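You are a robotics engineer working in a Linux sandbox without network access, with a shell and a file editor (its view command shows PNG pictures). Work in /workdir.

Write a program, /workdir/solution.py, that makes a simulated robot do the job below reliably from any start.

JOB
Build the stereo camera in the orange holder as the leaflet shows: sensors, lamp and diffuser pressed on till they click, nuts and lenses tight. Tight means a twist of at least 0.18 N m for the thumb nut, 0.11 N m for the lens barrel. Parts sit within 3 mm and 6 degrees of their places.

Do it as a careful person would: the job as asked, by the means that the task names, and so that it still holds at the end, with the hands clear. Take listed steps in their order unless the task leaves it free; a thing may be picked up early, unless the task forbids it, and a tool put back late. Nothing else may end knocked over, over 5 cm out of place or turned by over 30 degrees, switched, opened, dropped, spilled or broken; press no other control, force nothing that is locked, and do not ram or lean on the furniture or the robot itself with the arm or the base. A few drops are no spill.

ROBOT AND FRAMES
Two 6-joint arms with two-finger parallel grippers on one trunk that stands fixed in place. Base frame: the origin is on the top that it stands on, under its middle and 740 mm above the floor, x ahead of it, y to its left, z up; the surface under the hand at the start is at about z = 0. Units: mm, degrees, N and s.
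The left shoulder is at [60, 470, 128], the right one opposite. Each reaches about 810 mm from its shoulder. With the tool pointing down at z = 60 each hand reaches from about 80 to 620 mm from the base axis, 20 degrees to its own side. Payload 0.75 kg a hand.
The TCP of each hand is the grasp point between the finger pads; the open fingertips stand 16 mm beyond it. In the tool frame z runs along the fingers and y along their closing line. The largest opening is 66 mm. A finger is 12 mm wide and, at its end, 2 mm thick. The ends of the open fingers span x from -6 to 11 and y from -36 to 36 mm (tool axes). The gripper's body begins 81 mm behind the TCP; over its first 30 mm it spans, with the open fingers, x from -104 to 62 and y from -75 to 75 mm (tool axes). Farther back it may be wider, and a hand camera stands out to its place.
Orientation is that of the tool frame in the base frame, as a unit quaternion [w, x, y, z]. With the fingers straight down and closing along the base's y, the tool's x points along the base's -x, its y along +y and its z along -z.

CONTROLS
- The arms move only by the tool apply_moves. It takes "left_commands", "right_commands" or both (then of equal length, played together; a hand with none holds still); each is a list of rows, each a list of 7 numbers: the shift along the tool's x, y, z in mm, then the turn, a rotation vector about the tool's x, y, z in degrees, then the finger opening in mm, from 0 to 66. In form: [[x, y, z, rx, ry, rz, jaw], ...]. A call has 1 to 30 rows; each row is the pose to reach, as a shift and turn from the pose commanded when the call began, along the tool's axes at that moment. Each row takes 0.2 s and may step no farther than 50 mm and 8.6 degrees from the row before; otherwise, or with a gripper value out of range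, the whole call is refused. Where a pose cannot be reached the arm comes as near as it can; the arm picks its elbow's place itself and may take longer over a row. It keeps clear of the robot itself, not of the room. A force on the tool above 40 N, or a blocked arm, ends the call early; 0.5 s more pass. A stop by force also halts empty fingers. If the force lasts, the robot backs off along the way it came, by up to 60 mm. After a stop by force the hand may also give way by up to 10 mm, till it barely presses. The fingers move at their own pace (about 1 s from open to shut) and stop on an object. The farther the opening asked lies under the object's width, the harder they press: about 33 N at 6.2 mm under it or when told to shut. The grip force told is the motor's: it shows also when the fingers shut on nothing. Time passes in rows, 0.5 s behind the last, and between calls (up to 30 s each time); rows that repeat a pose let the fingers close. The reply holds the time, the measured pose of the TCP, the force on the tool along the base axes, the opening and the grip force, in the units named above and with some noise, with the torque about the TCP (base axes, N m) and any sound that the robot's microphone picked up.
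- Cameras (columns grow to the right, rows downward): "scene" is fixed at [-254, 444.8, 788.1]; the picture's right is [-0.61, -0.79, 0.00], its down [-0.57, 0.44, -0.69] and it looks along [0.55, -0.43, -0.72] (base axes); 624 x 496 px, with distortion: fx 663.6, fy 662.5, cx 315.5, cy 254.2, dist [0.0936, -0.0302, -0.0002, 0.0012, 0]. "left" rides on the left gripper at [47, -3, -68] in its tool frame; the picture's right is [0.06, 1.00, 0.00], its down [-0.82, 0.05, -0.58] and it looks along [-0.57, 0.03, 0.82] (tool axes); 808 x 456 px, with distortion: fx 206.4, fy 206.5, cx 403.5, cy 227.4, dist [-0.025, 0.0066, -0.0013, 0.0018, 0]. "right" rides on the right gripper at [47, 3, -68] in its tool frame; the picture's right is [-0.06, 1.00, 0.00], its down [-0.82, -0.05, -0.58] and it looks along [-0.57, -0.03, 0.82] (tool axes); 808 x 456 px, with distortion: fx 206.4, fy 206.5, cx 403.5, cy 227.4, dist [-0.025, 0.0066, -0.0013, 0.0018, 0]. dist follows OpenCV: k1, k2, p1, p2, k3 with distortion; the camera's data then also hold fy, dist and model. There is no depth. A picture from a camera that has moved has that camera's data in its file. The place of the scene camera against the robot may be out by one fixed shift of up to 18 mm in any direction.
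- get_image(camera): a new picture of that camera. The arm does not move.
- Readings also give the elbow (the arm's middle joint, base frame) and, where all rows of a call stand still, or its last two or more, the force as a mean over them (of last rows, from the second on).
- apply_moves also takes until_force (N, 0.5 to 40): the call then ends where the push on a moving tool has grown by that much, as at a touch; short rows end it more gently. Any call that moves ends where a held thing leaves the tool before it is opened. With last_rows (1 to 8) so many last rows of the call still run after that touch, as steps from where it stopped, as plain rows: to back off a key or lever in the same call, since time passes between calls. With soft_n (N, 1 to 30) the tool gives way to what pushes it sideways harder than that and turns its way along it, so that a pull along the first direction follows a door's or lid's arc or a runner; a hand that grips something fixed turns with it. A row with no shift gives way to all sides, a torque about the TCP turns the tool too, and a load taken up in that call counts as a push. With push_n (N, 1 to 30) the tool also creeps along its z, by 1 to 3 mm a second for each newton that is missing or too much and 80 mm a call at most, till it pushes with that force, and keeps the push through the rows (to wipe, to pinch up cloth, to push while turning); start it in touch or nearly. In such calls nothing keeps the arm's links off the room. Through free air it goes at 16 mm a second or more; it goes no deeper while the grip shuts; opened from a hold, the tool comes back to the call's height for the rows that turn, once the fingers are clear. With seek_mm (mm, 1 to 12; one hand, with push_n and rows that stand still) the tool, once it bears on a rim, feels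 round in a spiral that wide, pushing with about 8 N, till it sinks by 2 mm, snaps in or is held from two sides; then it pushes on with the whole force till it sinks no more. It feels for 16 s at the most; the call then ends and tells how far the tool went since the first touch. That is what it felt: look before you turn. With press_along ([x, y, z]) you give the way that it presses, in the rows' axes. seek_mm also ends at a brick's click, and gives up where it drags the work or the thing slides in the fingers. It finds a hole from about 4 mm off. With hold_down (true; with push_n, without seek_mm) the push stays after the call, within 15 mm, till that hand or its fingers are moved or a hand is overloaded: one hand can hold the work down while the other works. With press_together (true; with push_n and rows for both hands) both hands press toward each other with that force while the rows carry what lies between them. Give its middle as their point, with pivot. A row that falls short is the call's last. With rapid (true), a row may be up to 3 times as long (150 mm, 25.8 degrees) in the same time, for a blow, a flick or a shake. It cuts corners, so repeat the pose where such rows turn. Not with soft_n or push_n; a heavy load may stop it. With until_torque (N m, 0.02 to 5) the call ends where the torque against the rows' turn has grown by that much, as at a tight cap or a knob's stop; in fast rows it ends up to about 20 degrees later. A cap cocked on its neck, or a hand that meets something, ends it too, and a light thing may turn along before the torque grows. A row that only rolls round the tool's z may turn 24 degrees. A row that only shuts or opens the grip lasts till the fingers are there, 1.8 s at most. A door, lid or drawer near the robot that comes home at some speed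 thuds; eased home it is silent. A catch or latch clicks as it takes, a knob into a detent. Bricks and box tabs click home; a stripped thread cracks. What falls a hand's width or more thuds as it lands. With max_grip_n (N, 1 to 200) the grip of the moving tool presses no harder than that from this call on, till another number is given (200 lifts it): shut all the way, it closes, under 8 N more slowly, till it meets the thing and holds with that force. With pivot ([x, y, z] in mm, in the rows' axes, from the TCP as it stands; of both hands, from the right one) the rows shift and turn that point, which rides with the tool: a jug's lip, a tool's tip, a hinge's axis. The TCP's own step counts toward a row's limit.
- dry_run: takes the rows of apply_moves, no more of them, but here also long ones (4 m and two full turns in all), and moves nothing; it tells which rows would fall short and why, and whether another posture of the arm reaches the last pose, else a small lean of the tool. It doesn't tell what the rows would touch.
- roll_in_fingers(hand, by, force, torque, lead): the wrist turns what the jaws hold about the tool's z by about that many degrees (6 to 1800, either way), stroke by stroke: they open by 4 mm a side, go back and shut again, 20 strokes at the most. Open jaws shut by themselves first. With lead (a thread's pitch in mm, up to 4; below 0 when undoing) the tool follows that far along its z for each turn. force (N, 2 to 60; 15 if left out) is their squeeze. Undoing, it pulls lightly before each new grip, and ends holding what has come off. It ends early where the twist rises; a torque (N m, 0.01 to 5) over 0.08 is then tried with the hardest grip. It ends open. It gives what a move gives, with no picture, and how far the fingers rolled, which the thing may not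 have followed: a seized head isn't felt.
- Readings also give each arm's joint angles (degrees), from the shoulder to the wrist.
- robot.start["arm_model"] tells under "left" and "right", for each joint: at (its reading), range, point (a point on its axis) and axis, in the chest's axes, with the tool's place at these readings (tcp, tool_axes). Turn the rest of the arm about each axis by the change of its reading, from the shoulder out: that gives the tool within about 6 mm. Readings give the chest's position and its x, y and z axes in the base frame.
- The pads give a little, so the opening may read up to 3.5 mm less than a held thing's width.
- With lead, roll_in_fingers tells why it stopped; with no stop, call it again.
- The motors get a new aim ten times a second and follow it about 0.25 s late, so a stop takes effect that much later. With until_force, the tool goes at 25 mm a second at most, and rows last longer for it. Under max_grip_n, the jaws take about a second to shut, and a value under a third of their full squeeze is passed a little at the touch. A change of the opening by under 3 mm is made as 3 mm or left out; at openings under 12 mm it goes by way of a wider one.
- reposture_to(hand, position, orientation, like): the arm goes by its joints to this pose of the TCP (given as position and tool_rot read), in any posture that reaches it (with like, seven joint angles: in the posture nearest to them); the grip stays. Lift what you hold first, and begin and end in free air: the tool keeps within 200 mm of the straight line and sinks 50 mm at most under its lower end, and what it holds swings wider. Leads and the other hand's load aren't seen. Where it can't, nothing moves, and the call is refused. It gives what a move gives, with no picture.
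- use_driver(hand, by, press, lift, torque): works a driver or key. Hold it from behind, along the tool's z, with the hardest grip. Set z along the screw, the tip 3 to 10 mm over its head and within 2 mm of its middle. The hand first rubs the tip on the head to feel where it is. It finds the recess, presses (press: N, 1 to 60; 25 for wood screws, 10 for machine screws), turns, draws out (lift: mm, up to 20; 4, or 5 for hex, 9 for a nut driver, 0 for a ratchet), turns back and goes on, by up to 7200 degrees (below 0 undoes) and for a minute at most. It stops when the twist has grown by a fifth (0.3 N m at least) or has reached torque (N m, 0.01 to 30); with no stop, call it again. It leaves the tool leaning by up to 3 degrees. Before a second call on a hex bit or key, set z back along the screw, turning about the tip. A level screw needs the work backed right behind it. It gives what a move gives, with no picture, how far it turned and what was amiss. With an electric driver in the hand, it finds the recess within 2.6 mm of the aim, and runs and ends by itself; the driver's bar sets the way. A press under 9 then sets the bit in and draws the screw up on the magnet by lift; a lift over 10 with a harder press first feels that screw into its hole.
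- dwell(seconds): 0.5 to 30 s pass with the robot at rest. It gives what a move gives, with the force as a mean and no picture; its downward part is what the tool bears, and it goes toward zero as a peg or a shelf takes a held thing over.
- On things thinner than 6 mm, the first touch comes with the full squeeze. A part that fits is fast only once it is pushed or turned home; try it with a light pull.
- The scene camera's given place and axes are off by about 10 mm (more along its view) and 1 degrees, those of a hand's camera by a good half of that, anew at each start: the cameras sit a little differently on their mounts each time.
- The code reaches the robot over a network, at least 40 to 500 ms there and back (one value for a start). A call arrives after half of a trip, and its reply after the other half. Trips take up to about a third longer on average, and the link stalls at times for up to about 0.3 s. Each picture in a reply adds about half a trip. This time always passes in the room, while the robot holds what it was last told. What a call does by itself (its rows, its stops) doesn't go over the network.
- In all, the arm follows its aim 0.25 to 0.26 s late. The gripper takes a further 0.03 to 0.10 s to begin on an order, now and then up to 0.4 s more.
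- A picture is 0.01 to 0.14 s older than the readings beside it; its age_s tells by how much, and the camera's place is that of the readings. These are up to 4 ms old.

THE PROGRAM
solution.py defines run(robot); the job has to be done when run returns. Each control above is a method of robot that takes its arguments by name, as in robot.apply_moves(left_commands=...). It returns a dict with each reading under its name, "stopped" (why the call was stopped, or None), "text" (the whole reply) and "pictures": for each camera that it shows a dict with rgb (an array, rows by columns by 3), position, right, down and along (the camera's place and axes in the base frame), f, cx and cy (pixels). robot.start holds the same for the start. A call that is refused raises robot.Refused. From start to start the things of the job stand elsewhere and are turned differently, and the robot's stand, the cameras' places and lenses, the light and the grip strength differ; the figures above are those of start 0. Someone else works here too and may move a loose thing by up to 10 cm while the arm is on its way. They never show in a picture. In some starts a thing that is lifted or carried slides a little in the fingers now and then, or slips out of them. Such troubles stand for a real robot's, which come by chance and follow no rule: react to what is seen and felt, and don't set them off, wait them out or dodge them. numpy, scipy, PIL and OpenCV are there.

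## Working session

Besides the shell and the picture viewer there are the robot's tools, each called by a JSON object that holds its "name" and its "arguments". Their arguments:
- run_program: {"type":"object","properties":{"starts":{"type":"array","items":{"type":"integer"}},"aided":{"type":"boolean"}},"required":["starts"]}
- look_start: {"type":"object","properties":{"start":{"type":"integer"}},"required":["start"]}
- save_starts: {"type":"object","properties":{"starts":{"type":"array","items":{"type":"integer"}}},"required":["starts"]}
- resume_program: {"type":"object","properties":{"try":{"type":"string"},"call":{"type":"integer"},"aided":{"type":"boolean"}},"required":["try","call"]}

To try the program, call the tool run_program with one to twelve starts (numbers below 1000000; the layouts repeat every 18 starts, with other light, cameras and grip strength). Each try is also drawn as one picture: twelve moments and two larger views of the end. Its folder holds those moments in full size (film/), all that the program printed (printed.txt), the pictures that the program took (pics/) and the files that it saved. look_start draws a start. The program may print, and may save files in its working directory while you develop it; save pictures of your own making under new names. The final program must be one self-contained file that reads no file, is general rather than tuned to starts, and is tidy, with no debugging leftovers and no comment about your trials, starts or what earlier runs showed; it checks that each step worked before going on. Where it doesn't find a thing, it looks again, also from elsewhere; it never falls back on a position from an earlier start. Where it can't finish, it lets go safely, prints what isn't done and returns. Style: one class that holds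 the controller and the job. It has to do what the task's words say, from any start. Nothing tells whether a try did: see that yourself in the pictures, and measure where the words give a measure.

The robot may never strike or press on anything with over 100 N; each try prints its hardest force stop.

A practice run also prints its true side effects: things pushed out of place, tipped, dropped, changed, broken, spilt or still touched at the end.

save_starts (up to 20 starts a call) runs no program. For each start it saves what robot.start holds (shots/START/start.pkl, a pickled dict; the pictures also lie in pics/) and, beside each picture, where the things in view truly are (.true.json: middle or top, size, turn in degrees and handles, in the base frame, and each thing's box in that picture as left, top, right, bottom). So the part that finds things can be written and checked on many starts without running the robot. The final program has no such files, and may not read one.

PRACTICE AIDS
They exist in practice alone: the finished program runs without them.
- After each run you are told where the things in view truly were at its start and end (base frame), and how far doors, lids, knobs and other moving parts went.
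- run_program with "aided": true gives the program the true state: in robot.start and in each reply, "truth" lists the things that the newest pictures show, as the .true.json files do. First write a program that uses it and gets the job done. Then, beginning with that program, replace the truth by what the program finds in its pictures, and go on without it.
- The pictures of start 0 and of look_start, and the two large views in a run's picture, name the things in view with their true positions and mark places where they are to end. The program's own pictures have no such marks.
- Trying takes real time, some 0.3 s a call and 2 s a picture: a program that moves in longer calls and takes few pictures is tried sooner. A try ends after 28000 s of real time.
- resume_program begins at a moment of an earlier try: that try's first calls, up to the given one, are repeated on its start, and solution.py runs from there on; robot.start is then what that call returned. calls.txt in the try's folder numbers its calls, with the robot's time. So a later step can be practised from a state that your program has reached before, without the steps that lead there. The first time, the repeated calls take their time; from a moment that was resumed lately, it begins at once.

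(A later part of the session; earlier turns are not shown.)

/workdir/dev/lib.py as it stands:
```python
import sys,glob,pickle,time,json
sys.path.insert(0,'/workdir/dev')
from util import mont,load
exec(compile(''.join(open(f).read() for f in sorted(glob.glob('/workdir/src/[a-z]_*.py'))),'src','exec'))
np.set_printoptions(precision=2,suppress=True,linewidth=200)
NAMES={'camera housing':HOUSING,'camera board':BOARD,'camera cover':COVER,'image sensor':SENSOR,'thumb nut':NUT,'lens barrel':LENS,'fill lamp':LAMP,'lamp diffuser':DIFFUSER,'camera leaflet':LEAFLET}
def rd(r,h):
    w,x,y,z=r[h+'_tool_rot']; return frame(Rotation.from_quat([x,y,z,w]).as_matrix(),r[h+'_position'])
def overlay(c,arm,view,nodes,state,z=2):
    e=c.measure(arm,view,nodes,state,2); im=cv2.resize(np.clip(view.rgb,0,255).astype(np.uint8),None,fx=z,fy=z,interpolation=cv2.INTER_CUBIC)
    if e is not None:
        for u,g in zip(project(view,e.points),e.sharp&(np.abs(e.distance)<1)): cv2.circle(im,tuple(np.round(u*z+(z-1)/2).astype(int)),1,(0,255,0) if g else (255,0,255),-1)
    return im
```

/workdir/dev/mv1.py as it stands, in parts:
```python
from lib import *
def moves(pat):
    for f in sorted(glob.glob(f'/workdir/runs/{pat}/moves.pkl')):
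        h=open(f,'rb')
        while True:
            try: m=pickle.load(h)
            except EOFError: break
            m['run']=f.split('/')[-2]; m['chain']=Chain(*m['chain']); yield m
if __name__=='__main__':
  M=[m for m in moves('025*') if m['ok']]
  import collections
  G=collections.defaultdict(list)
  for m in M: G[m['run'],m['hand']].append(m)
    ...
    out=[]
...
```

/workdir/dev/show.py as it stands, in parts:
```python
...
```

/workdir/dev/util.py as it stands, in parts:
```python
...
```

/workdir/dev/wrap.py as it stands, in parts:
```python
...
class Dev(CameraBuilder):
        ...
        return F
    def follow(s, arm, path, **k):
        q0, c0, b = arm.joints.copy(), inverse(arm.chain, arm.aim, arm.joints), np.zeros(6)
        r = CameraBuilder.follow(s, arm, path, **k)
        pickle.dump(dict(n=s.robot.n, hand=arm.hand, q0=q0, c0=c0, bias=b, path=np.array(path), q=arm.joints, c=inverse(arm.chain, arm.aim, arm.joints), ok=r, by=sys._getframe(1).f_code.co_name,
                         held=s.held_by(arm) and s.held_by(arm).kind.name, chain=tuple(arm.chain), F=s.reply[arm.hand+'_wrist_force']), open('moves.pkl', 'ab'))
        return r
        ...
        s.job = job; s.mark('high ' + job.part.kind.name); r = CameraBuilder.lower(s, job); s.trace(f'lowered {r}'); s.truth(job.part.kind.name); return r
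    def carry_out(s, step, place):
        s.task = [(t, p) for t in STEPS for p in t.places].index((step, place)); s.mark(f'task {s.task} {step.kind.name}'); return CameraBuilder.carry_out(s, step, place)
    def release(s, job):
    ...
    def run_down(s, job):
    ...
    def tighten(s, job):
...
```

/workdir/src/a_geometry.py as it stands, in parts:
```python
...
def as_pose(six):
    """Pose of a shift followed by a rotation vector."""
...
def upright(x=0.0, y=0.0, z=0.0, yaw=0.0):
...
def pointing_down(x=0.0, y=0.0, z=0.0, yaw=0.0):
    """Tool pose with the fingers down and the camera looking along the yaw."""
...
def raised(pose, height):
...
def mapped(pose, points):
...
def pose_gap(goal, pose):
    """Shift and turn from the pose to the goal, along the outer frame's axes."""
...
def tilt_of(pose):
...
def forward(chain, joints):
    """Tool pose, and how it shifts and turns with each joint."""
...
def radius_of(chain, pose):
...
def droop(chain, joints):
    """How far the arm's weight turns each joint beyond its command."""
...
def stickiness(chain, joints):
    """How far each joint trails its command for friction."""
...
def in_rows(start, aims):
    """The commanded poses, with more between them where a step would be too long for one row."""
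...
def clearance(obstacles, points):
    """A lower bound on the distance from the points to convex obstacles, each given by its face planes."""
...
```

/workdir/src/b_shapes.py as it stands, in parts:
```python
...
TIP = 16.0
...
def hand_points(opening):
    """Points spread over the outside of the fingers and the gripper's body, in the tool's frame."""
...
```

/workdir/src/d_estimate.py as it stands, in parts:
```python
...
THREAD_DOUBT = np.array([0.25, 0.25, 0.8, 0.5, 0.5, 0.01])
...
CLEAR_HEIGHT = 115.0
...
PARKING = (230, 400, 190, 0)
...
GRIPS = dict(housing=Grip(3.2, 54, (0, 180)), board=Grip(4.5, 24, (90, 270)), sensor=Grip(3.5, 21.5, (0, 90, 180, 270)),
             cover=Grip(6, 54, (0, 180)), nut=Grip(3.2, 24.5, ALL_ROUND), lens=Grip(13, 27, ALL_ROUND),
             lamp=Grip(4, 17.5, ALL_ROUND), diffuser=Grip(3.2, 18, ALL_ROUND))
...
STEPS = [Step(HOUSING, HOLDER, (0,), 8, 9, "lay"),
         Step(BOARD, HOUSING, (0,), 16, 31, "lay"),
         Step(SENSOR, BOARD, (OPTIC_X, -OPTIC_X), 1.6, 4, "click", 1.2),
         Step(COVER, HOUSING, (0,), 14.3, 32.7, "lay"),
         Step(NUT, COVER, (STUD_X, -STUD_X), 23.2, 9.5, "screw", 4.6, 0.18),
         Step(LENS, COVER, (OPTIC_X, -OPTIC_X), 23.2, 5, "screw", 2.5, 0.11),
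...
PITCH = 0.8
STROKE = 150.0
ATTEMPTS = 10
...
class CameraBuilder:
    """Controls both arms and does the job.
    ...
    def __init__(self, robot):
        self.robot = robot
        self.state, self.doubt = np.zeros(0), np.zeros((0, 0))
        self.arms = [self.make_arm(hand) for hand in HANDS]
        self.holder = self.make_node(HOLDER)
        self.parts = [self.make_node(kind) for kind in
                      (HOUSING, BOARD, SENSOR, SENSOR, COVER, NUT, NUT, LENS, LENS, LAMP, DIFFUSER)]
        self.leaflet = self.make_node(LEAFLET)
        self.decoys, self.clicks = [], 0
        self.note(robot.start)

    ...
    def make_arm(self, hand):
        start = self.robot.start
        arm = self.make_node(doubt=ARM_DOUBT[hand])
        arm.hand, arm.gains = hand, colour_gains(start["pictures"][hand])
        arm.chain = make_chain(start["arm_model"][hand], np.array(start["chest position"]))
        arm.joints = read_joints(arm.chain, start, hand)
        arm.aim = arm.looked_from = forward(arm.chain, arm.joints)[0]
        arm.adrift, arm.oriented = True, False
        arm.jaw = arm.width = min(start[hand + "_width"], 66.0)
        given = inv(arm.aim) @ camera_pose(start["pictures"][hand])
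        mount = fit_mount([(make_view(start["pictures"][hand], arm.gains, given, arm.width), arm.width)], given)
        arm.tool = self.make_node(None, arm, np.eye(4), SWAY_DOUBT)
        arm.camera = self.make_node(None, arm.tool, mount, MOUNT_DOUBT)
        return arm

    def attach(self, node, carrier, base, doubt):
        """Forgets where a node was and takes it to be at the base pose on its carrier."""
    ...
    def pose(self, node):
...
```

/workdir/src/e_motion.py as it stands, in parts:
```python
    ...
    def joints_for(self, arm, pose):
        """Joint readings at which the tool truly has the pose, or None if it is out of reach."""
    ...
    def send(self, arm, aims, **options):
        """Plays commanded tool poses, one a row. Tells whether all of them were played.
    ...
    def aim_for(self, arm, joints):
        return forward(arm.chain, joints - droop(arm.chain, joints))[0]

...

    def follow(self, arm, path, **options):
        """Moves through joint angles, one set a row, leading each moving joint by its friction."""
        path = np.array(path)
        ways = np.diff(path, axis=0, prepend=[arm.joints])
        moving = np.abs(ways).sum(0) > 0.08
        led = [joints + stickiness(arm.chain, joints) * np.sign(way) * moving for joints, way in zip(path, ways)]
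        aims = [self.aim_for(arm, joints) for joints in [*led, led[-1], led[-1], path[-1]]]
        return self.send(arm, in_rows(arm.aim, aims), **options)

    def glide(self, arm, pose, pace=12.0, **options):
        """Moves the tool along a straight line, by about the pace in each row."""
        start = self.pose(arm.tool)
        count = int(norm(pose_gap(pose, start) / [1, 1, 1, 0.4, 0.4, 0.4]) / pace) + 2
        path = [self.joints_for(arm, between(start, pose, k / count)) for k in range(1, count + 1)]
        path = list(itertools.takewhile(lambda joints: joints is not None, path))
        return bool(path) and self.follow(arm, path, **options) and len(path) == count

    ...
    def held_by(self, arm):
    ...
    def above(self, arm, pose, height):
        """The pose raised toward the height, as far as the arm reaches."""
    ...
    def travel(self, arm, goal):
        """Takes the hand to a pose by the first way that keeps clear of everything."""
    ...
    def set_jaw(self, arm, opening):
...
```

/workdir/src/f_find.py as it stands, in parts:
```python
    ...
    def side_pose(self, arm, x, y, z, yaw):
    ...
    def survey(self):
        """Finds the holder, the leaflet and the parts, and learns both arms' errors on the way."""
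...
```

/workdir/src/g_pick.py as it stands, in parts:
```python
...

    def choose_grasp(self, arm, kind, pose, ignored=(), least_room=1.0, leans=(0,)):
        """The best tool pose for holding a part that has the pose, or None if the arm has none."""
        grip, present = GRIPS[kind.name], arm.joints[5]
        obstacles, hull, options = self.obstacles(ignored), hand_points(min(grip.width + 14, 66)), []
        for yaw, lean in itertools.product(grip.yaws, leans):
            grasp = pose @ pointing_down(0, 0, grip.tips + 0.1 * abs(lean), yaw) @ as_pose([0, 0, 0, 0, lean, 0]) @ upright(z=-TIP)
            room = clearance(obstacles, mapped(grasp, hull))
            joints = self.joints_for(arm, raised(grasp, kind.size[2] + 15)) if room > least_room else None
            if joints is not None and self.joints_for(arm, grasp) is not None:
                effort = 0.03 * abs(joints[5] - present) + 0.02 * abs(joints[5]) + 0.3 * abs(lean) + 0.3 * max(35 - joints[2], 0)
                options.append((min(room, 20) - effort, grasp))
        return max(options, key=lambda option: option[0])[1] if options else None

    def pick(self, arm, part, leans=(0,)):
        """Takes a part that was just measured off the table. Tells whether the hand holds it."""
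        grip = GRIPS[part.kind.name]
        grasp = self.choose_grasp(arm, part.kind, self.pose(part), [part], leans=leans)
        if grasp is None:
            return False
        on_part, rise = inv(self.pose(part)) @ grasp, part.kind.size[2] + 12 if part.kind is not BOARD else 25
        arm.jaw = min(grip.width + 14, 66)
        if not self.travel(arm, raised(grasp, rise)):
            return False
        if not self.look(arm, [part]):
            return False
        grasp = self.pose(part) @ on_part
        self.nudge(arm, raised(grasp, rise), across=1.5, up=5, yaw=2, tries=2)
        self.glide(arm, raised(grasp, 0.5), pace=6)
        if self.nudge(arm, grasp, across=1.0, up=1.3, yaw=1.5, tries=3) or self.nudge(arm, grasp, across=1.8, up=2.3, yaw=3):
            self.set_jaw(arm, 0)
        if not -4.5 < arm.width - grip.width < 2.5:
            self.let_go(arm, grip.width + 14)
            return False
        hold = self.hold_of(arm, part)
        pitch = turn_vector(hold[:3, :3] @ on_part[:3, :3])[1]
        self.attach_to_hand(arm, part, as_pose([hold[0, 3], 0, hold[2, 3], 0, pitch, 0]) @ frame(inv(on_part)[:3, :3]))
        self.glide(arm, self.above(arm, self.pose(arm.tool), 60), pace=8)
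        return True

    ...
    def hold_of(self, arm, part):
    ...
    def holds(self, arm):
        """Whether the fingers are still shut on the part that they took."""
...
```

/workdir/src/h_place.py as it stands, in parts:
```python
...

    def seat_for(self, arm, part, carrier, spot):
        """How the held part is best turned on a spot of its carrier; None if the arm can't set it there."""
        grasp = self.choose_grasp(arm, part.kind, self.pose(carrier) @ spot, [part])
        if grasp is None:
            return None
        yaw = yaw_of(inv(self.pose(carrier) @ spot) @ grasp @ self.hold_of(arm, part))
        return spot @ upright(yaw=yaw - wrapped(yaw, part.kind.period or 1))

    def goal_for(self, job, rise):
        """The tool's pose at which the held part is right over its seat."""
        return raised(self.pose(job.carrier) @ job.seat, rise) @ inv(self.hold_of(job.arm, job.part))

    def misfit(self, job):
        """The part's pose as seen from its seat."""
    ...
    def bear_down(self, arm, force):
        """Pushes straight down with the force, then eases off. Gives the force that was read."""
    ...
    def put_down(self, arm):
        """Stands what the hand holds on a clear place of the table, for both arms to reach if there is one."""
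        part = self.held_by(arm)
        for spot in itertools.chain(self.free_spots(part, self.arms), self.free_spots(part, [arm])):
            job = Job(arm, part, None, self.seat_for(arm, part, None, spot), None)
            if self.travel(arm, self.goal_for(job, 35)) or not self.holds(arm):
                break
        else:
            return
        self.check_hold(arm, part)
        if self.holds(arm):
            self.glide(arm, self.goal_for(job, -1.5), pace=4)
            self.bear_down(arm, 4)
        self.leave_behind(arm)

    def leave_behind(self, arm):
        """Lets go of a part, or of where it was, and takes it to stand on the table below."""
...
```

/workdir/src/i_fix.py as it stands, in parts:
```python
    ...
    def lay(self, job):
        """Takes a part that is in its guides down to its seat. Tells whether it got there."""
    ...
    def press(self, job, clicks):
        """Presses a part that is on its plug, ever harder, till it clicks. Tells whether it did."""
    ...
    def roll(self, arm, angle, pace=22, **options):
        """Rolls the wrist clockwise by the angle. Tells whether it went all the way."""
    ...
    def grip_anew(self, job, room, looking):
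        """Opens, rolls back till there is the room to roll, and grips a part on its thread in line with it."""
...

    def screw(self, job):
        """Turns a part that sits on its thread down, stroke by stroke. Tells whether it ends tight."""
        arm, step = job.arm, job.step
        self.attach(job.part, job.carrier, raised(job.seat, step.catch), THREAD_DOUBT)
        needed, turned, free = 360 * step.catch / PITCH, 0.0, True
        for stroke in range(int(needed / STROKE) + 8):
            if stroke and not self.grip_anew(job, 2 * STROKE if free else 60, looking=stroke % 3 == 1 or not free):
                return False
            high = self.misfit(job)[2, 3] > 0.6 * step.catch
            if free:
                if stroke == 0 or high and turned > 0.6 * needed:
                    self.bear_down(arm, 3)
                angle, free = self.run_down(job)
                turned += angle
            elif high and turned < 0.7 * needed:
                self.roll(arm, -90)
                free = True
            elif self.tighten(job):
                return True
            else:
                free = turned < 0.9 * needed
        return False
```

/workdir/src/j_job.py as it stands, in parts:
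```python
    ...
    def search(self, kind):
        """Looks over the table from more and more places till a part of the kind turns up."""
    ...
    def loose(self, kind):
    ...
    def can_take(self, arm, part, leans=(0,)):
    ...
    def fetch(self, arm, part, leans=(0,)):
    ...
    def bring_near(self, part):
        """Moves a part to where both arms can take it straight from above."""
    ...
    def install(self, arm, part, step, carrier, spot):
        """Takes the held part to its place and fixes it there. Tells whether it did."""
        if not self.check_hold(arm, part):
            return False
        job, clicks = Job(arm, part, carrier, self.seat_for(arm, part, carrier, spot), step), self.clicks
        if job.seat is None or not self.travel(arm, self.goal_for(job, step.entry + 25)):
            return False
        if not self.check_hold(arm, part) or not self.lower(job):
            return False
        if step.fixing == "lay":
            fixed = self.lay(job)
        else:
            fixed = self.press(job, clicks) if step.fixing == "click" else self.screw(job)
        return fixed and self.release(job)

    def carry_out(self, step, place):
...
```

```bash
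cd /workdir; awk '$1>=22 && $1<=40' runs/026_start41/log.txt | cut -c1-140 | grep -v MARK; echo; awk '$1>=350 && $1<=410' runs/026_start40/log.txt | cut -c1-140 | grep -v "fit \|MARK"; cd dev;  python3 show.py 026_start40 304,130,200,170 2 5 $(ls ../runs/026_start40/fit0{35[6-9],36?,378,405}.pkl 2>/dev/null | sed 's/.*fit0//; s/.pkl//' | tail -7) 026_start41:25 026_start41:27
```

```text
24 56s pick l housing [ -0.6  -0.   19.7   0.2  -0.  180. ] -> True F[-0. -4. -6.] w53.6 g25.7
25 56s   fit l d [ 0.1 -0.   0.1 -0.  -0.  -0. ] hous:0.31
25 56s   fit l d [ 0.  0.  0.  0. -0.  0.] hous:0.95
25 56s   SLID True [ -1.2   0.2  -0.7  -0.1 -14.3  -0.2] w 53.6
26 63s travel l [299.  30.  61.] gap [-0.8  0.2  1.1  0.1 -0.2  0. ] -> True 
27 63s   fit l d [-0.1  0.2  0.2  0.1  0.1 -0. ] hold:0.82 hous:0.31
27 63s   fit l d [ 0.   0.2  0.2  0.   0.  -0. ] hold:1.00 hous:0.85
27 63s   SLID True [ -0.6  -0.1  -0.3   0.8 -15.8  -1.4] w 53.8
29 67s   fit l d [-0.1  0.  -0.3  0.1  0.1  0. ] hold:0.92 hous:0.78
32 73s    hover [ 0.   0.6 10.5  0.3 -0.2 -0.1] F[  6. -15.  -1.] w53.8 g26.0
33 80s    wiggled [ 0.7 -0.2  0.9 -0.   0.1  0.2] F[  6. -14.  -2.] w53.8 g26.3
34 80s   fit l d [ 0.   0.1 -0.1  0.1  0.   0. ] hold:0.71 hous:0.83
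34 80s    lowered True [ 0.6 -0.4  0.5  0.2  0.4  0.2] F[  6. -14.  -2.] w53.8 g26.3
34 80s    truth [290, 30]z9 -90 t0
37 85s bear_down l 4 -> 12.5 F[  6. -18.   7.] w53.8 g25.2
38 85s   fit l d [-0.   0.1 -0.   0.1  0.   0. ] hold:0.71 hous:0.86
38 85s lay  -> True 
38 85s    release [ 0.2 -0.3 -0.8 -0.1  0.4  0. ] F[  6. -18.   7.] w53.8 g25.2

354 729s pick r lens [ -1.6   0.4  29.6   0.1  -0.  165. ] -> True F[ 1.  2. -1.] w26.7 g32.8
356 734s travel r [299.  49. 105.] gap [-1.4  0.2 -4.3 -0.4  0.2 -0. ] -> True 
362 743s    hover [ 1.6  0.1  6.7  0.  -0.5  0. ] F[-2. -3. -2.] w26.7 g33.4
363 750s    wiggled [ 1.6  2.3  4.6  0.3  0.1 -0.1] F[ 6. 12.  1.] w26.2 g32.9
364 750s   SLID True [-1.3 -0.1  0.7 -0.  -3.1  0. ] w 26.2
369 758s    hover [ 0.3 -0.5  9.8  0.1 -0.1 -0.2] F[ 2.  5. -0.] w26.2 g33.2
370 765s    wiggled [ 2.   2.   4.6  0.1 -0.2 -0.3] F[ 2.  5. -1.] w26.2 g32.7
376 773s    hover [ 1.6 -0.   5.8  0.  -0.3 -0.1] F[ 5. 12.  2.] w26.2 g32.9
377 780s    wiggled [ 2.   2.   3.8  0.1  0.1 -0.2] F[-1. -2. -4.] w26.2 g33.1
378 780s   SLID True [-1.3 -0.1  0.2 -0.1 -2.9 -0. ] w 26.2
383 789s    hover [-0.2  0.3  1.4 -0.  -0.6 -0.2] F[-1. -3. -7.] w26.2 g32.5
384 795s    wiggled [-0.5  1.8  9.4  0.2  0.4 -0.3] F[-4. -8. -4.] w26.0 g33.0
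390 803s    hover [ 0.3  1.5 10.2  0.2  0.  -0. ] F[ 7. 15.  3.] w26.2 g32.5
391 809s    wiggled [ 0.5  2.7  8.1  0.2  0.4 -0.2] F[-4. -8. -5.] w26.0 g32.5
397 817s    hover [ 0.7 -0.2  7.1 -0.  -0.1  0.1] F[-2. -3. -2.] w26.0 g32.7
398 824s    wiggled [ 1.2  1.6  6.3  0.2  0.2 -0.2] F[-4. -8. -4.] w26.0 g33.0
403 830s    hover [ 1.9  0.3  9.2 -0.2 -0.2 -0.1] F[-5. -8. -4.] w26.0 g32.8
404 836s    wiggled [ 3.9  1.3  4.4 -0.1 -0.  -0.2] F[-2. -5. -4.] w26.0 g33.0
405 836s   SLID True [-2.8 -0.1 -0.1  0.1 -6.2 -0. ] w 26.0
407 839s    hover [ 1.9  2.6  7.3  1.5  4.8 -0.3] F[-4. -7. -2.] w26.0 g32.7
407 839s    wiggled [ 1.9  2.6  7.3  1.5  4.8 -0.3] F[-4. -7. -2.] w26.0 g32.7
408 839s    lowered False [ 1.8  2.7  7.3  1.5  5.  -0.3] F[-4. -7. -2.] w26.0 g32.7
408 839s    truth [291, 39]z54 14 t3 [291, 116]z45 160 t0
408 839s install r lens [ -1.4   0.   32.4 -15.    2.2 164.3] cover [-1.3 -0.2 13.9 -0.1  0.1  0.5] [-36.   0.  23.] gap [-335.1  -44.6  -61
410 846s travel r [180.   1.  67.] gap [-2.4  0.3  1.2  0.  -0.   0.2] -> True 
```

View /workdir/v/a.png

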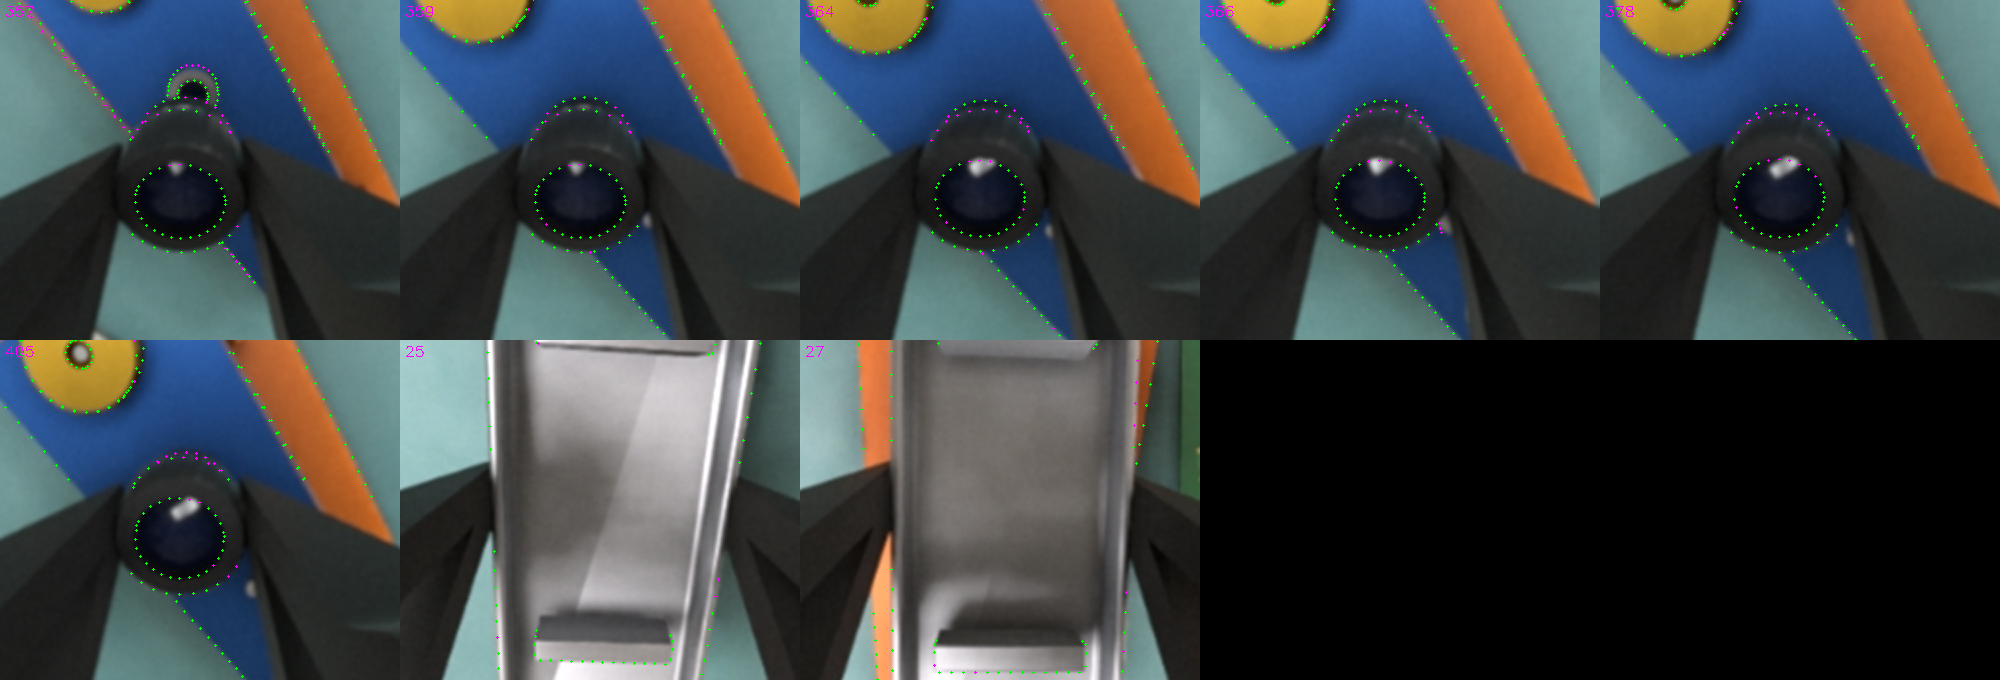

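```bash
cd /workdir/dev; cat > mv5.py <<'EOF'
from mv1 import *
run,a,b=sys.argv[1],int(sys.argv[2]),int(sys.argv[3])
for m in moves(run):
  if a<=m['n']<=b:
    ch=m['chain']; P=forward(ch,m['q'])[0]; g=pose_gap(P,forward(ch,m['path'][-1])[0]); w=pose_gap(forward(ch,m['path'][-1])[0],forward(ch,m['q0'])[0]); u=P[:2,3]-ch.points[0,:2]; r=norm(u); u/=r; R=np.array([[u[0],u[1],0],[-u[1],u[0],0],[0,0,1]])
    print(m['n'],m['by'][:5],'want',(m['path'][-1]-m['q0'])[[0,1,2,4]],(R@w[:3]).round(1),'err',(m['q']-m['path'][-1])[[0,1,2,4]],(R@g[:3]).round(1),'lag',None if m['c'] is None else (m['q']-m['c'])[[0,1,2,4]],round(m['q'][2]),round(r))
EOF
python3 mv5.py 026_start40 350 402
```

```text
350 nudge want [ 0.33  0.14  0.22 -0.06] [-1.3  2.3 -1.9] err [-0.12 -0.13  0.06  0.16] [-0.8 -0.8  0.6] lag [-0.12  0.87  0.41  0.16] 112 359
351 glide want [-0.01  4.31  2.88 -7.34] [  1.4   0.  -39.8] err [-0.07  0.06 -0.23  0.15] [ 0.9 -0.9  0.6] lag [-0.07  1.06  0.12  0.15] 114 362
352 nudge want [ 0.07  0.    0.26 -0.24] [-0.9  0.9 -1.1] err [-0.23 -0.07 -0.03 -0.02] [ 0.4 -0.7  0.6] lag [-0.23  0.94  0.32 -0.02] 115 361
354 glide want [ 0.   -3.29 -2.25  5.54] [-0.1 -0.  30.5] err [-0.05  0.19 -0.22  0.25] [ 0.3 -0.7 -0.2] lag [-0.05  1.2   0.13  0.25] 112 361
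356 trave want [ -3.91  39.86 -75.86  35.85] [202.9 -23.7  45.8] err [-0.14 -0.43 -0.01 -0.04] [ 0.4 -1.4  4.3] lag [-0.14  1.26  0.34 -0.04] 36 564
358 glide want [ 0.17 -0.28  5.13 -4.52] [ -0.7   1.6 -24.1] err [-0.1   0.22 -0.11  0.1 ] [-0.2 -1.6 -1.6] lag [-0.1   1.92  0.24  0.1 ] 41 563
360 nudge want [ 0.11 -0.36  0.45 -0.37] [0.  1.6 1.2] err [-0.08 -0.02 -0.05 -0.02] [ 0.3 -1.   0.5] lag [-0.08  1.67  0.3  -0.02] 42 563
361 nudge want [0.13 0.02 0.08 0.02] [-0.4  1.6 -0.6] err [-0.14 -0.06 -0.16  0.36] [-0.7 -1.1  1.5] lag [-0.14  1.63  0.19  0.36] 42 562
362 nudge want [ 0.21  0.1   0.25 -0.36] [ 0.3  1.5 -2.3] err [-0.1   0.07  0.21  0.01] [-0.8 -1.4 -1.7] lag [-0.1   1.76  0.55  0.01] 42 562
365 glide want [ -0.02   5.54 -11.63   9.35] [1.7 1.6 6.1] err [-0.02 -0.41  0.52 -0.05] [-1.1 -0.2  1.4] lag [-0.02  1.29  0.87 -0.05] 33 562
367 nudge want [ 0.11  0.06  0.22 -0.55] [ 1.2  0.4 -1.8] err [-0.15 -0.08 -1.02  0.89] [ 0.  -1.4  6.1] lag [-0.15  1.61 -0.67  0.89] 32 564
368 nudge want [ 0.26  0.14  1.32 -1.19] [ 0.   2.5 -8.3] err [-0.03  0.47 -0.22 -0.09] [ 0.6 -0.8 -3.6] lag [-0.03  2.17  0.13 -0.09] 33 564
369 nudge want [-0.07 -0.53 -0.08  0.39] [-0.7 -0.2  5.7] err [ 0.08 -0.07  0.08  0.06] [-0.4  0.5  0.3] lag [0.08 1.62 0.43 0.06] 33 563
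372 glide want [ 0.22 -0.98  0.82 -0.33] [-0.7  2.4  5.4] err [-0.21  0.22  0.09 -0.29] [ 0.6 -1.9 -2.6] lag [-0.21  1.9   0.44 -0.29] 36 562
374 nudge want [ 0.22 -0.27  0.08  0.14] [-0.6  1.8  2.2] err [-0.23 -0.05 -0.21  0.12] [ 0.3 -2.3  1.6] lag [-0.23  1.64  0.14  0.12] 36 562
375 nudge want [ 0.39  0.05  0.36 -0.12] [-0.8  3.9 -2.4] err [-0.08 -0.06 -0.73  0.57] [ 0.4 -1.4  4.3] lag [-0.08  1.63 -0.38  0.57] 35 561
376 nudge want [-0.08  0.1   1.03 -0.87] [-0.3  0.2 -6.3] err [ 0.02  0.06  0.07 -0.04] [-0.1 -0.4 -1. ] lag [ 0.02  1.75  0.42 -0.04] 36 561
379 glide want [  0.17   7.77 -16.11  11.33] [2.4 2.5 6.4] err [-0.14  1.01 -0.38  0.11] [-0.2 -0.5 -8.1] lag [-0.14  2.71 -0.03  0.11] 22 563
381 nudge want [ 0.16 -1.38  1.27 -0.8 ] [0.5 0.9 7.1] err [-0.15  0.53 -1.86  0.88] [ 1.4 -1.8  4.1] lag [-0.15  2.22 -1.51  0.88] 21 565
382 nudge want [ 0.25 -0.83  2.16 -1.18] [-0.9  2.8 -2.7] err [-0.17  0.05 -0.27  0.23] [-0.2 -1.9  0.8] lag [-0.17  1.75  0.08  0.23] 23 564
383 nudge want [ 0.22  0.25 -0.03  0.07] [-0.3  2.5 -2.2] err [-0.16  0.55  0.52 -0.46] [-0.2 -2.  -8.1] lag [-0.16  2.25  0.87 -0.46] 23 563
386 glide want [ 0.03 -2.24  4.11 -2.35] [-1.9  0.9  1.2] err [-0.14  0.14 -0.06 -0.2 ] [ 0.7 -1.4 -1.2] lag [-0.14  1.83  0.29 -0.2 ] 30 562
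388 nudge want [ 0.12 -0.55  0.88 -0.49] [-0.5  1.3  0.9] err [-0.12  0.26 -0.05 -0.09] [ 0.3 -1.3 -2.3] lag [-0.12  1.95  0.3  -0.09] 30 562
389 nudge want [ 0.2  -0.44  0.08  0.09] [-0.2  2.2  3.9] err [-0.2   0.2   0.35 -0.15] [-0.7 -2.  -3.7] lag [-0.2   1.89  0.7  -0.15] 31 561
390 nudge want [ 0.29 -0.22 -0.38  0.25] [0.4 2.7 4.1] err [-0.17 -0.01  0.27 -0.21] [-0.  -2.2 -1.3] lag [-0.17  1.67  0.62 -0.21] 31 561
393 glide want [ 0.29 -0.07 -0.25  0.2 ] [0.1 3.5 2. ] err [-0.14  0.05 -0.77  0.28] [ 1.3 -1.2  3.4] lag [-0.14  1.74 -0.42  0.28] 32 562
395 nudge want [ 0.15 -0.09  0.92 -0.47] [-1.1  1.2 -3.8] err [-0.08 -0.17 -0.03  0.08] [-0.1 -0.7  1.8] lag [-0.08  1.52  0.32  0.08] 32 561
396 nudge want [ 0.13  0.17  0.05 -0.14] [ 0.2  1.2 -1.9] err [-0.14  0.3  -1.45  0.91] [ 1.  -1.3  4.5] lag [-0.14  1.98 -1.1   0.91] 31 562
397 nudge want [ 0.21 -0.3   1.75 -1.21] [-0.9  1.9 -6.1] err [-0.19 -0.2   0.53 -0.21] [-0.8 -1.9 -0.7] lag [-0.19  1.49  0.88 -0.21] 33 561
400 glide want [ 0.08  0.98 -2.49  2.16] [-0.5  1.4  3.4] err [-0.06  0.58 -0.8   0.55] [ 0.1 -0.9 -1.6] lag [-0.06  2.27 -0.45  0.55] 32 560
402 nudge want [ 0.06 -0.39  0.54 -0.4 ] [0.1 0.8 1.1] err [-0.07 -0.82  1.46 -0.79] [-1.1 -1.1  0.5] lag [-0.07  0.87  1.81 -0.79] 34 559
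```

```bash
cd /workdir/dev; cat > mv6.py <<'EOF'
from mv1 import *
import collections
M=[m for m in moves(sys.argv[1]) if m['ok']]
G=collections.defaultdict(list)
for m in M:
    w=np.diff(m['path'],axis=0,prepend=[m['q0']]); m['s']=np.sign(w[-1])*(np.abs(w).sum(0)>.08); m['e']=m['q']-m['path'][-1]-m['bias']; P,m['J']=forward(m['chain'],m['q']); m['r']=radius_of(m['chain'],P); m['z']=P[2,3]; G[m['run'],m['hand']].append(m)
for k,ms in G.items():
    n=len(ms); print(k,n,'j1 mean by quarter',*[f"{np.mean([m['e'][0] for m in ms[i*n//4:(i+1)*n//4]]):.2f}" for i in range(4)],'fric',f"{np.mean([m['e'][0]*m['s'][0] for m in ms if m['s'][0]]):.2f}",'j2',f"{np.mean([m['e'][1] for m in ms]):.2f} {np.mean([m['e'][1]*m['s'][1] for m in ms if m['s'][1]]):.2f}") if n>8 else 0
def ev(g1,g2,clip=.25):
    E=collections.defaultdict(list)
    for ms in G.values():
        d=np.zeros(6); f=np.zeros(6)
        for m in ms:
            s=m['s']; e=m['e']-(d+f*s)*(s!=0); c=m['J']@e
            if m['by']!='glide': E[m['by'],m['r']>480].append([norm(c[:2]),abs(c[2])])
            if m['by']!='glide': d+=g1*np.clip(e,-clip,clip)*(s!=0); f+=g2*np.clip(e*s,-clip,clip)
    print(g1,g2,' '.join(f'{k[0]}{int(k[1])}:{np.sqrt(np.mean(np.square(v),0)).round(2)}' for k,v in sorted(E.items())))
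o=np.array([1,0,0,0,0,0]); a=np.ones(6)
for g1,g2 in ((0,0),(.1*o,0),(.25*o,0),(.15*o,.15*o),(.1,0),(.1,.1),(.05,.05)): ev(g1,g2)
EOF
python3 mv6.py '026*'
```

```text
('026_start1', 'left') 115 j1 mean by quarter 0.01 0.02 -0.03 0.02 fric -0.02 j2 -0.00 0.00
('026_start1', 'right') 33 j1 mean by quarter 0.07 0.01 0.06 0.17 fric -0.07 j2 0.13 0.08
('026_start40', 'left') 121 j1 mean by quarter -0.02 0.00 -0.03 0.02 fric 0.00 j2 0.02 -0.03
('026_start40', 'right') 90 j1 mean by quarter 0.03 -0.11 -0.14 -0.27 fric -0.07 j2 -0.01 0.12
('026_start41', 'left') 73 j1 mean by quarter -0.02 -0.03 0.01 -0.00 fric -0.00 j2 -0.01 0.04
('026_start41', 'right') 74 j1 mean by quarter -0.01 -0.05 -0.04 -0.01 fric -0.02 j2 -0.02 0.06
('026_start43', 'left') 137 j1 mean by quarter -0.03 -0.04 0.03 0.03 fric -0.00 j2 0.00 -0.01
('026_start43', 'right') 50 j1 mean by quarter 0.18 0.21 0.17 0.11 fric -0.09 j2 0.19 0.02
0 0 nudge0:[1.03 1.11] nudge1:[1.25 1.8 ] travel0:[1.27 0.95] travel1:[1.56 2.81]
[0.1 0.  0.  0.  0.  0. ] 0 nudge0:[0.96 1.11] nudge1:[0.98 1.8 ] travel0:[1.19 0.95] travel1:[1.48 2.81]
[0.25 0.   0.   0.   0.   0.  ] 0 nudge0:[0.98 1.11] nudge1:[0.96 1.8 ] travel0:[1.2  0.95] travel1:[1.5  2.81]
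[0.15 0.   0.   0.   0.   0.  ] [0.15 0.   0.   0.   0.   0.  ] nudge0:[0.98 1.11] nudge1:[0.97 1.8 ] travel0:[1.2  0.95] travel1:[1.51 2.81]
0.1 0 nudge0:[0.92 0.96] nudge1:[0.95 1.82] travel0:[1.18 0.93] travel1:[1.46 2.8 ]
0.1 0.1 nudge0:[0.91 0.86] nudge1:[0.95 1.74] travel0:[1.19 1.  ] travel1:[1.5  2.69]
0.05 0.05 nudge0:[0.9  0.89] nudge1:[1.   1.73] travel0:[1.19 0.96] travel1:[1.49 2.75]
```

```bash
cd /workdir; grep -l "seek_mm\|push_n" dev/*.py runs/*/solution.py | head; for d in runs/026*; do echo $d; grep -E "hover|wiggled|lowered|MARK high" $d/log.txt | awk '/MARK/{printf "\n%s: ", $5} /hover/{n++} /wiggled/{s=$0; sub(/.*wiggled /,"",s); sub(/\].*/,"",s); sub(/\[ */,"",s); split(s,a," "); printf "(%s %s %s) ", a[1],a[2],a[3]} /lowered/{s=$0; sub(/.*lowered /,"",s); sub(/\].*/,"",s); sub(/\[ */,"",s); split(s,a," "); printf "=%s %s", a[1], a[4]}' | tr '\n' ';'; echo; done
```

```text
dev/exp6.py
runs/008_start0/solution.py
runs/008_start21/solution.py
runs/009_start1/solution.py
runs/010_start0/solution.py
runs/010_start1/solution.py
runs/011_start0/solution.py
runs/011_start1/solution.py
runs/012_start0/solution.py
runs/012_start1/solution.py
runs/026_start1
;housing: (0.4 -0.1 -0.7) =True -0.7;board: (1.7 2.6 18.5) =True 18.4;sensor: (1.4 -1. 1.2) =True 1.;sensor: (0.8 0.4 1.6) =True 1.4;cover: (2.7 2.1 18.6) =True 18.6;nut: (1. -0.5 2.8) =True 3.9;nut: (-1. -0.6 4.4) =True 4.8;lens: (-0.2 -0.2 1.8) =True 2.;lens: (0.4 -0.5 1.6) =True 2.;lamp: (-0.4 0.3 3.3) =True 3.4;diffuser: (0. -0.5 0.5) =True 0.8
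runs/026_start40
;housing: (1.5 -0.7 0.1) =True 1.;board: (2.1 1.2 18.4) =True 18.4;sensor: (-0.3 0.6 1.1) =True 1.5;sensor: (0.6 0.3 1.3) =True 1.2;cover: (2.7 1.8 18.5) =True 18.4;nut: (0.2 -0.8 3.5) =True 4.3;nut: (0.8 0.3 3.) =True 4.2;lens: (-0.8 0.1 1.2) =True 2.;lens: (1.6 2.3 4.6) (2. 2. 4.6) (2. 2. 3.8) (-0.5 1.8 9.4) (0.5 2.7 8.1) (1.2 1.6 6.3) (3.9 1.3 4.4) (1.9 2.6 7.3) =False 7.3;lens: (0.2 -0.1 1.8) =True 2.3;lamp: (-0.2 -0.2 3.4) =True 3.3;diffuser: (0.4 0.2 0.5) =True 1.
runs/026_start41
;housing: (0.7 -0.2 0.9) =True 0.5;board: (1.5 1.5 17.7) =True 17.7;sensor: (-0.9 0.3 0.9) =True 0.9;sensor: (-0.2 -0.7 1.3) =True 1.1;cover: (-2.7 1.5 14.4) =True 14.4;nut: (1. -0. 3.6) =True 4.5;nut: (-0.4 -0.3 4.5) =True 5.4;lens: (-0.7 -0.1 1.) =True 1.4;lens: (0.7 0.7 1.9) =True 2.4;lamp: (0.1 0.4 2.7) =True 2.6;diffuser: (-0.2 0. 0.3) =True 0.9
runs/026_start43
;housing: (0. -0.1 0.2) =True 0.3;board: (1.6 1.8 16.8) =True 16.8;sensor: (-0. -0.1 0.5) =True 0.7;sensor: (0.4 -0.5 0.7) =True 0.7;cover: (3.4 2.2 16.6) =True 16.6;nut: (-0.2 1.2 4.8) =True 5.7;nut: (-0.8 -0.2 4.3) =True 5.1;lens: (0.1 -0. 1.6) =True 1.6;lens: (0.4 -0.6 0.9) =True 1.3;lamp: (0.3 -0.2 2.8) =True 3.;diffuser: (-0. 1. 0.1) =True 0.7
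```

```bash
cd /workdir; cat > /tmp/e.py <<'EOF'
import sys; sys.path.insert(0,'/workdir/dev'); from edit import *
sub('d_estimate.py',"        arm.adrift, arm.oriented = True, False\n","        arm.bias, arm.drag, arm.adrift, arm.oriented = np.zeros(6), np.zeros(6), True, False\n",
 "self.decoys, self.clicks = [], 0","self.decoys, self.faults, self.clicks = [], [], 0")
sub('e_motion.py',"joints - droop(arm.chain, joints))","joints - droop(arm.chain, joints) + arm.bias)")
cut('e_motion.py',"    def follow","    def glide",'''    def follow(self, arm, path):
        """Moves through joint angles, one set a row, leading each moving joint by its friction.

        Each move corrects the joints' offsets and frictions by a share of what they missed.
        """
        path = np.array(path)
        ways = np.diff(path, axis=0, prepend=[arm.joints])
        ways = np.sign(ways) * (np.abs(ways).sum(0) > 0.08)
        led = [joints + (stickiness(arm.chain, joints) + arm.drag) * way for joints, way in zip(path, ways)]
        if not self.send(arm, in_rows(arm.aim, [self.aim_for(arm, joints) for joints in [*led, led[-1], led[-1], path[-1]]])):
            return False
        missed = 0.1 * np.clip(path[-1] - arm.joints, -0.25, 0.25)
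        arm.bias = np.clip(arm.bias + missed * np.abs(ways[-1]), -0.5, 0.5)
        arm.drag = np.clip(arm.drag + missed * ways[-1], -0.15, 0.2)
        return True

''')
sub('e_motion.py',"def glide(self, arm, pose, pace=12.0, **options):","def glide(self, arm, pose, pace):","self.follow(arm, path, **options) and","self.follow(arm, path) and")
cut('g_pick.py',"    def choose_grasp","    def pick",'''    def easiest(self, arm, kind, grasps, ignored, least_room):
        """Of tool poses that hold a part, the one that is clearest and easiest for the arm; None if none will do."""
        obstacles, hull, options = self.obstacles(ignored), hand_points(min(GRIPS[kind.name].width + 14, 66)), []
        for grasp in grasps:
            room = clearance(obstacles, mapped(grasp, hull))
            joints = self.joints_for(arm, raised(grasp, kind.size[2] + 15)) if room > least_room else None
            if joints is not None and self.joints_for(arm, grasp) is not None:
                rolling = 0.03 * abs(joints[5] - arm.joints[5]) + 0.02 * abs(joints[5])
                straining = 0.3 * (180 - tilt_of(grasp)) + 0.3 * max(45 - joints[2], 0)
                options.append((min(room, 20) - rolling - straining, grasp))
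        return max(options, key=lambda option: option[0])[1] if options else None

    def choose_grasp(self, arm, kind, pose, ignored=(), least_room=1.0, leans=(0,)):
        """The best tool pose for holding a part that has the pose, or None if the arm has none."""
        grip = GRIPS[kind.name]
        grasps = [pose @ pointing_down(0, 0, grip.tips + 0.1 * abs(lean), yaw) @ as_pose([0, 0, 0, 0, lean, 0]) @ upright(z=-TIP)
                  for yaw, lean in itertools.product(grip.yaws, leans)]
        return self.easiest(arm, kind, grasps, ignored, least_room)

''')
cut('h_place.py',"    def seat_for","    def goal_for",'''    def seat_for(self, arm, part, carrier, spot):
        """How the held part is best turned on a spot of its carrier; None if the arm can't set it there."""
        hold, place = self.hold_of(arm, part), self.pose(carrier) @ spot
        grasps = [place @ upright(yaw=yaw) @ inv(hold) for yaw in range(0, 360, part.kind.period or 15)]
        grasp = self.easiest(arm, part.kind, grasps, [part], -1.5)
        return None if grasp is None else spot @ inv(place) @ grasp @ hold

''')
sub('h_place.py','''            if self.travel(arm, self.goal_for(job, 35)) or not self.holds(arm):
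                break
''','''            if job.seat is not None and self.travel(arm, self.goal_for(job, 35)) or not self.holds(arm):
                break
''')
cut('i_fix.py',"    def screw",None,'''    def screw(self, job):
        """Turns a part that sits on its thread down, stroke by stroke. Tells whether it ends tight.

        A part that binds while it is still high is turned back and started anew.
        """
        arm, step = job.arm, job.step
        self.attach(job.part, job.carrier, raised(job.seat, step.catch), THREAD_DOUBT)
        needed, turned, free = 360 * step.catch / PITCH, 0.0, True
        for stroke in range(int(needed / STROKE) + 8):
            if stroke or tilt_of(self.pose(arm.tool)) < 177.5:
                room, looking = 2 * STROKE if free else 60, stroke % 3 == 1 or not free
                if not (self.grip_anew(job, room, looking) or self.grip_anew(job, room, True)):
                    return False
            high = self.misfit(job)[2, 3] > 0.6 * step.catch
            if free:
                if stroke == 0 or high and turned > 0.6 * needed:
                    self.bear_down(arm, 3)
                angle, free = self.run_down(job)
                turned += angle
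            elif high and turned < 0.7 * needed:
                self.roll(arm, -90)
                free = True
            elif self.tighten(job):
                return True
            else:
                free = turned < 0.9 * needed
        return False
''')
sub('j_job.py','''        if step.fixing == "lay":
            fixed = self.lay(job)
        else:
            fixed = self.press(job, clicks) if step.fixing == "click" else self.screw(job)
        return fixed and self.release(job)
''','''        if step.fixing != "screw":
            return (self.lay(job) if step.fixing == "lay" else self.press(job, clicks)) and self.release(job)
        tight, seated = self.screw(job), self.release(job)
        if seated and not tight:
            self.faults.append(f"a {part.kind.name} is in place but did not prove tight")
        return seated
''')
cut('j_job.py',"    def carry_out",None,'''    def attempt(self, step, carrier, spot):
        """Finds a part for a step, and installs it or hands it on to the better arm. Tells whether it is installed."""
        self.empty_hands()
        self.search(step.kind)
        target = self.pose(carrier) @ spot
        arms = [arm for arm in self.arms if self.choose_grasp(arm, step.kind, target) is not None]
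        options = [(max(radius_of(arm.chain, target), 500) - 45 * self.can_take(arm, part), arm, part)
                   for arm, part in itertools.product(arms, self.loose(step.kind))]
        if not options:
            return False
        _, arm, part = min(options, key=lambda option: option[0] + 0.01 * radius_of(option[1].chain, target))
        if self.can_take(arm, part):
            return self.fetch(arm, part) and self.install(arm, part, step, carrier, spot)
        self.bring_near(part)
        return False

    def carry_out(self, step, place):
        """Gets one part of a step into its place, trying anew after each mishap. Tells whether it did."""
        carrier = next(node for node in [self.holder, *self.parts] if node.kind is step.onto)
        return any(self.attempt(step, carrier, upright(place, 0, step.height)) for _ in range(ATTEMPTS))

    def empty_hands(self):
        for arm in self.arms:
            if self.held_by(arm) and self.holds(arm):
                self.glide(arm, self.above(arm, self.pose(arm.tool), CLEAR_HEIGHT), pace=6)
                self.put_down(arm)
            elif self.held_by(arm):
                self.leave_behind(arm)

    def stand_clear(self):
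        self.empty_hands()
        for arm in self.arms:
            self.set_jaw(arm, max(arm.jaw, min(arm.width + 12, 66)))
            self.travel(arm, self.side_pose(arm, *PARKING))

    def build(self):
        """Does the leaflet's steps in their order, clears the hands away and says how it went."""
        left = [(step, place) for step in STEPS for place in step.places]
        try:
            if self.survey():
                while left and self.carry_out(*left[0]):
                    left.pop(0)
        except (self.robot.Refused, np.linalg.LinAlgError) as error:
            self.faults.append(f"the work was broken off ({error})")
        self.stand_clear()
        self.faults += [f"a {step.kind.name} is not in place" for step, _ in left]
        print("Not done: " + "; ".join(self.faults) + "." if self.faults else "The camera is built.")


def run(robot):
    CameraBuilder(robot).build()
''')
sub('dev/wrap.py',"def follow(s, arm, path, **k):","def follow(s, arm, path):","CameraBuilder.follow(s, arm, path, **k)","CameraBuilder.follow(s, arm, path)")
EOF
python3 /tmp/e.py; ./build.sh dev/wrap.py dev/full.py
```

```text
(no output)
```

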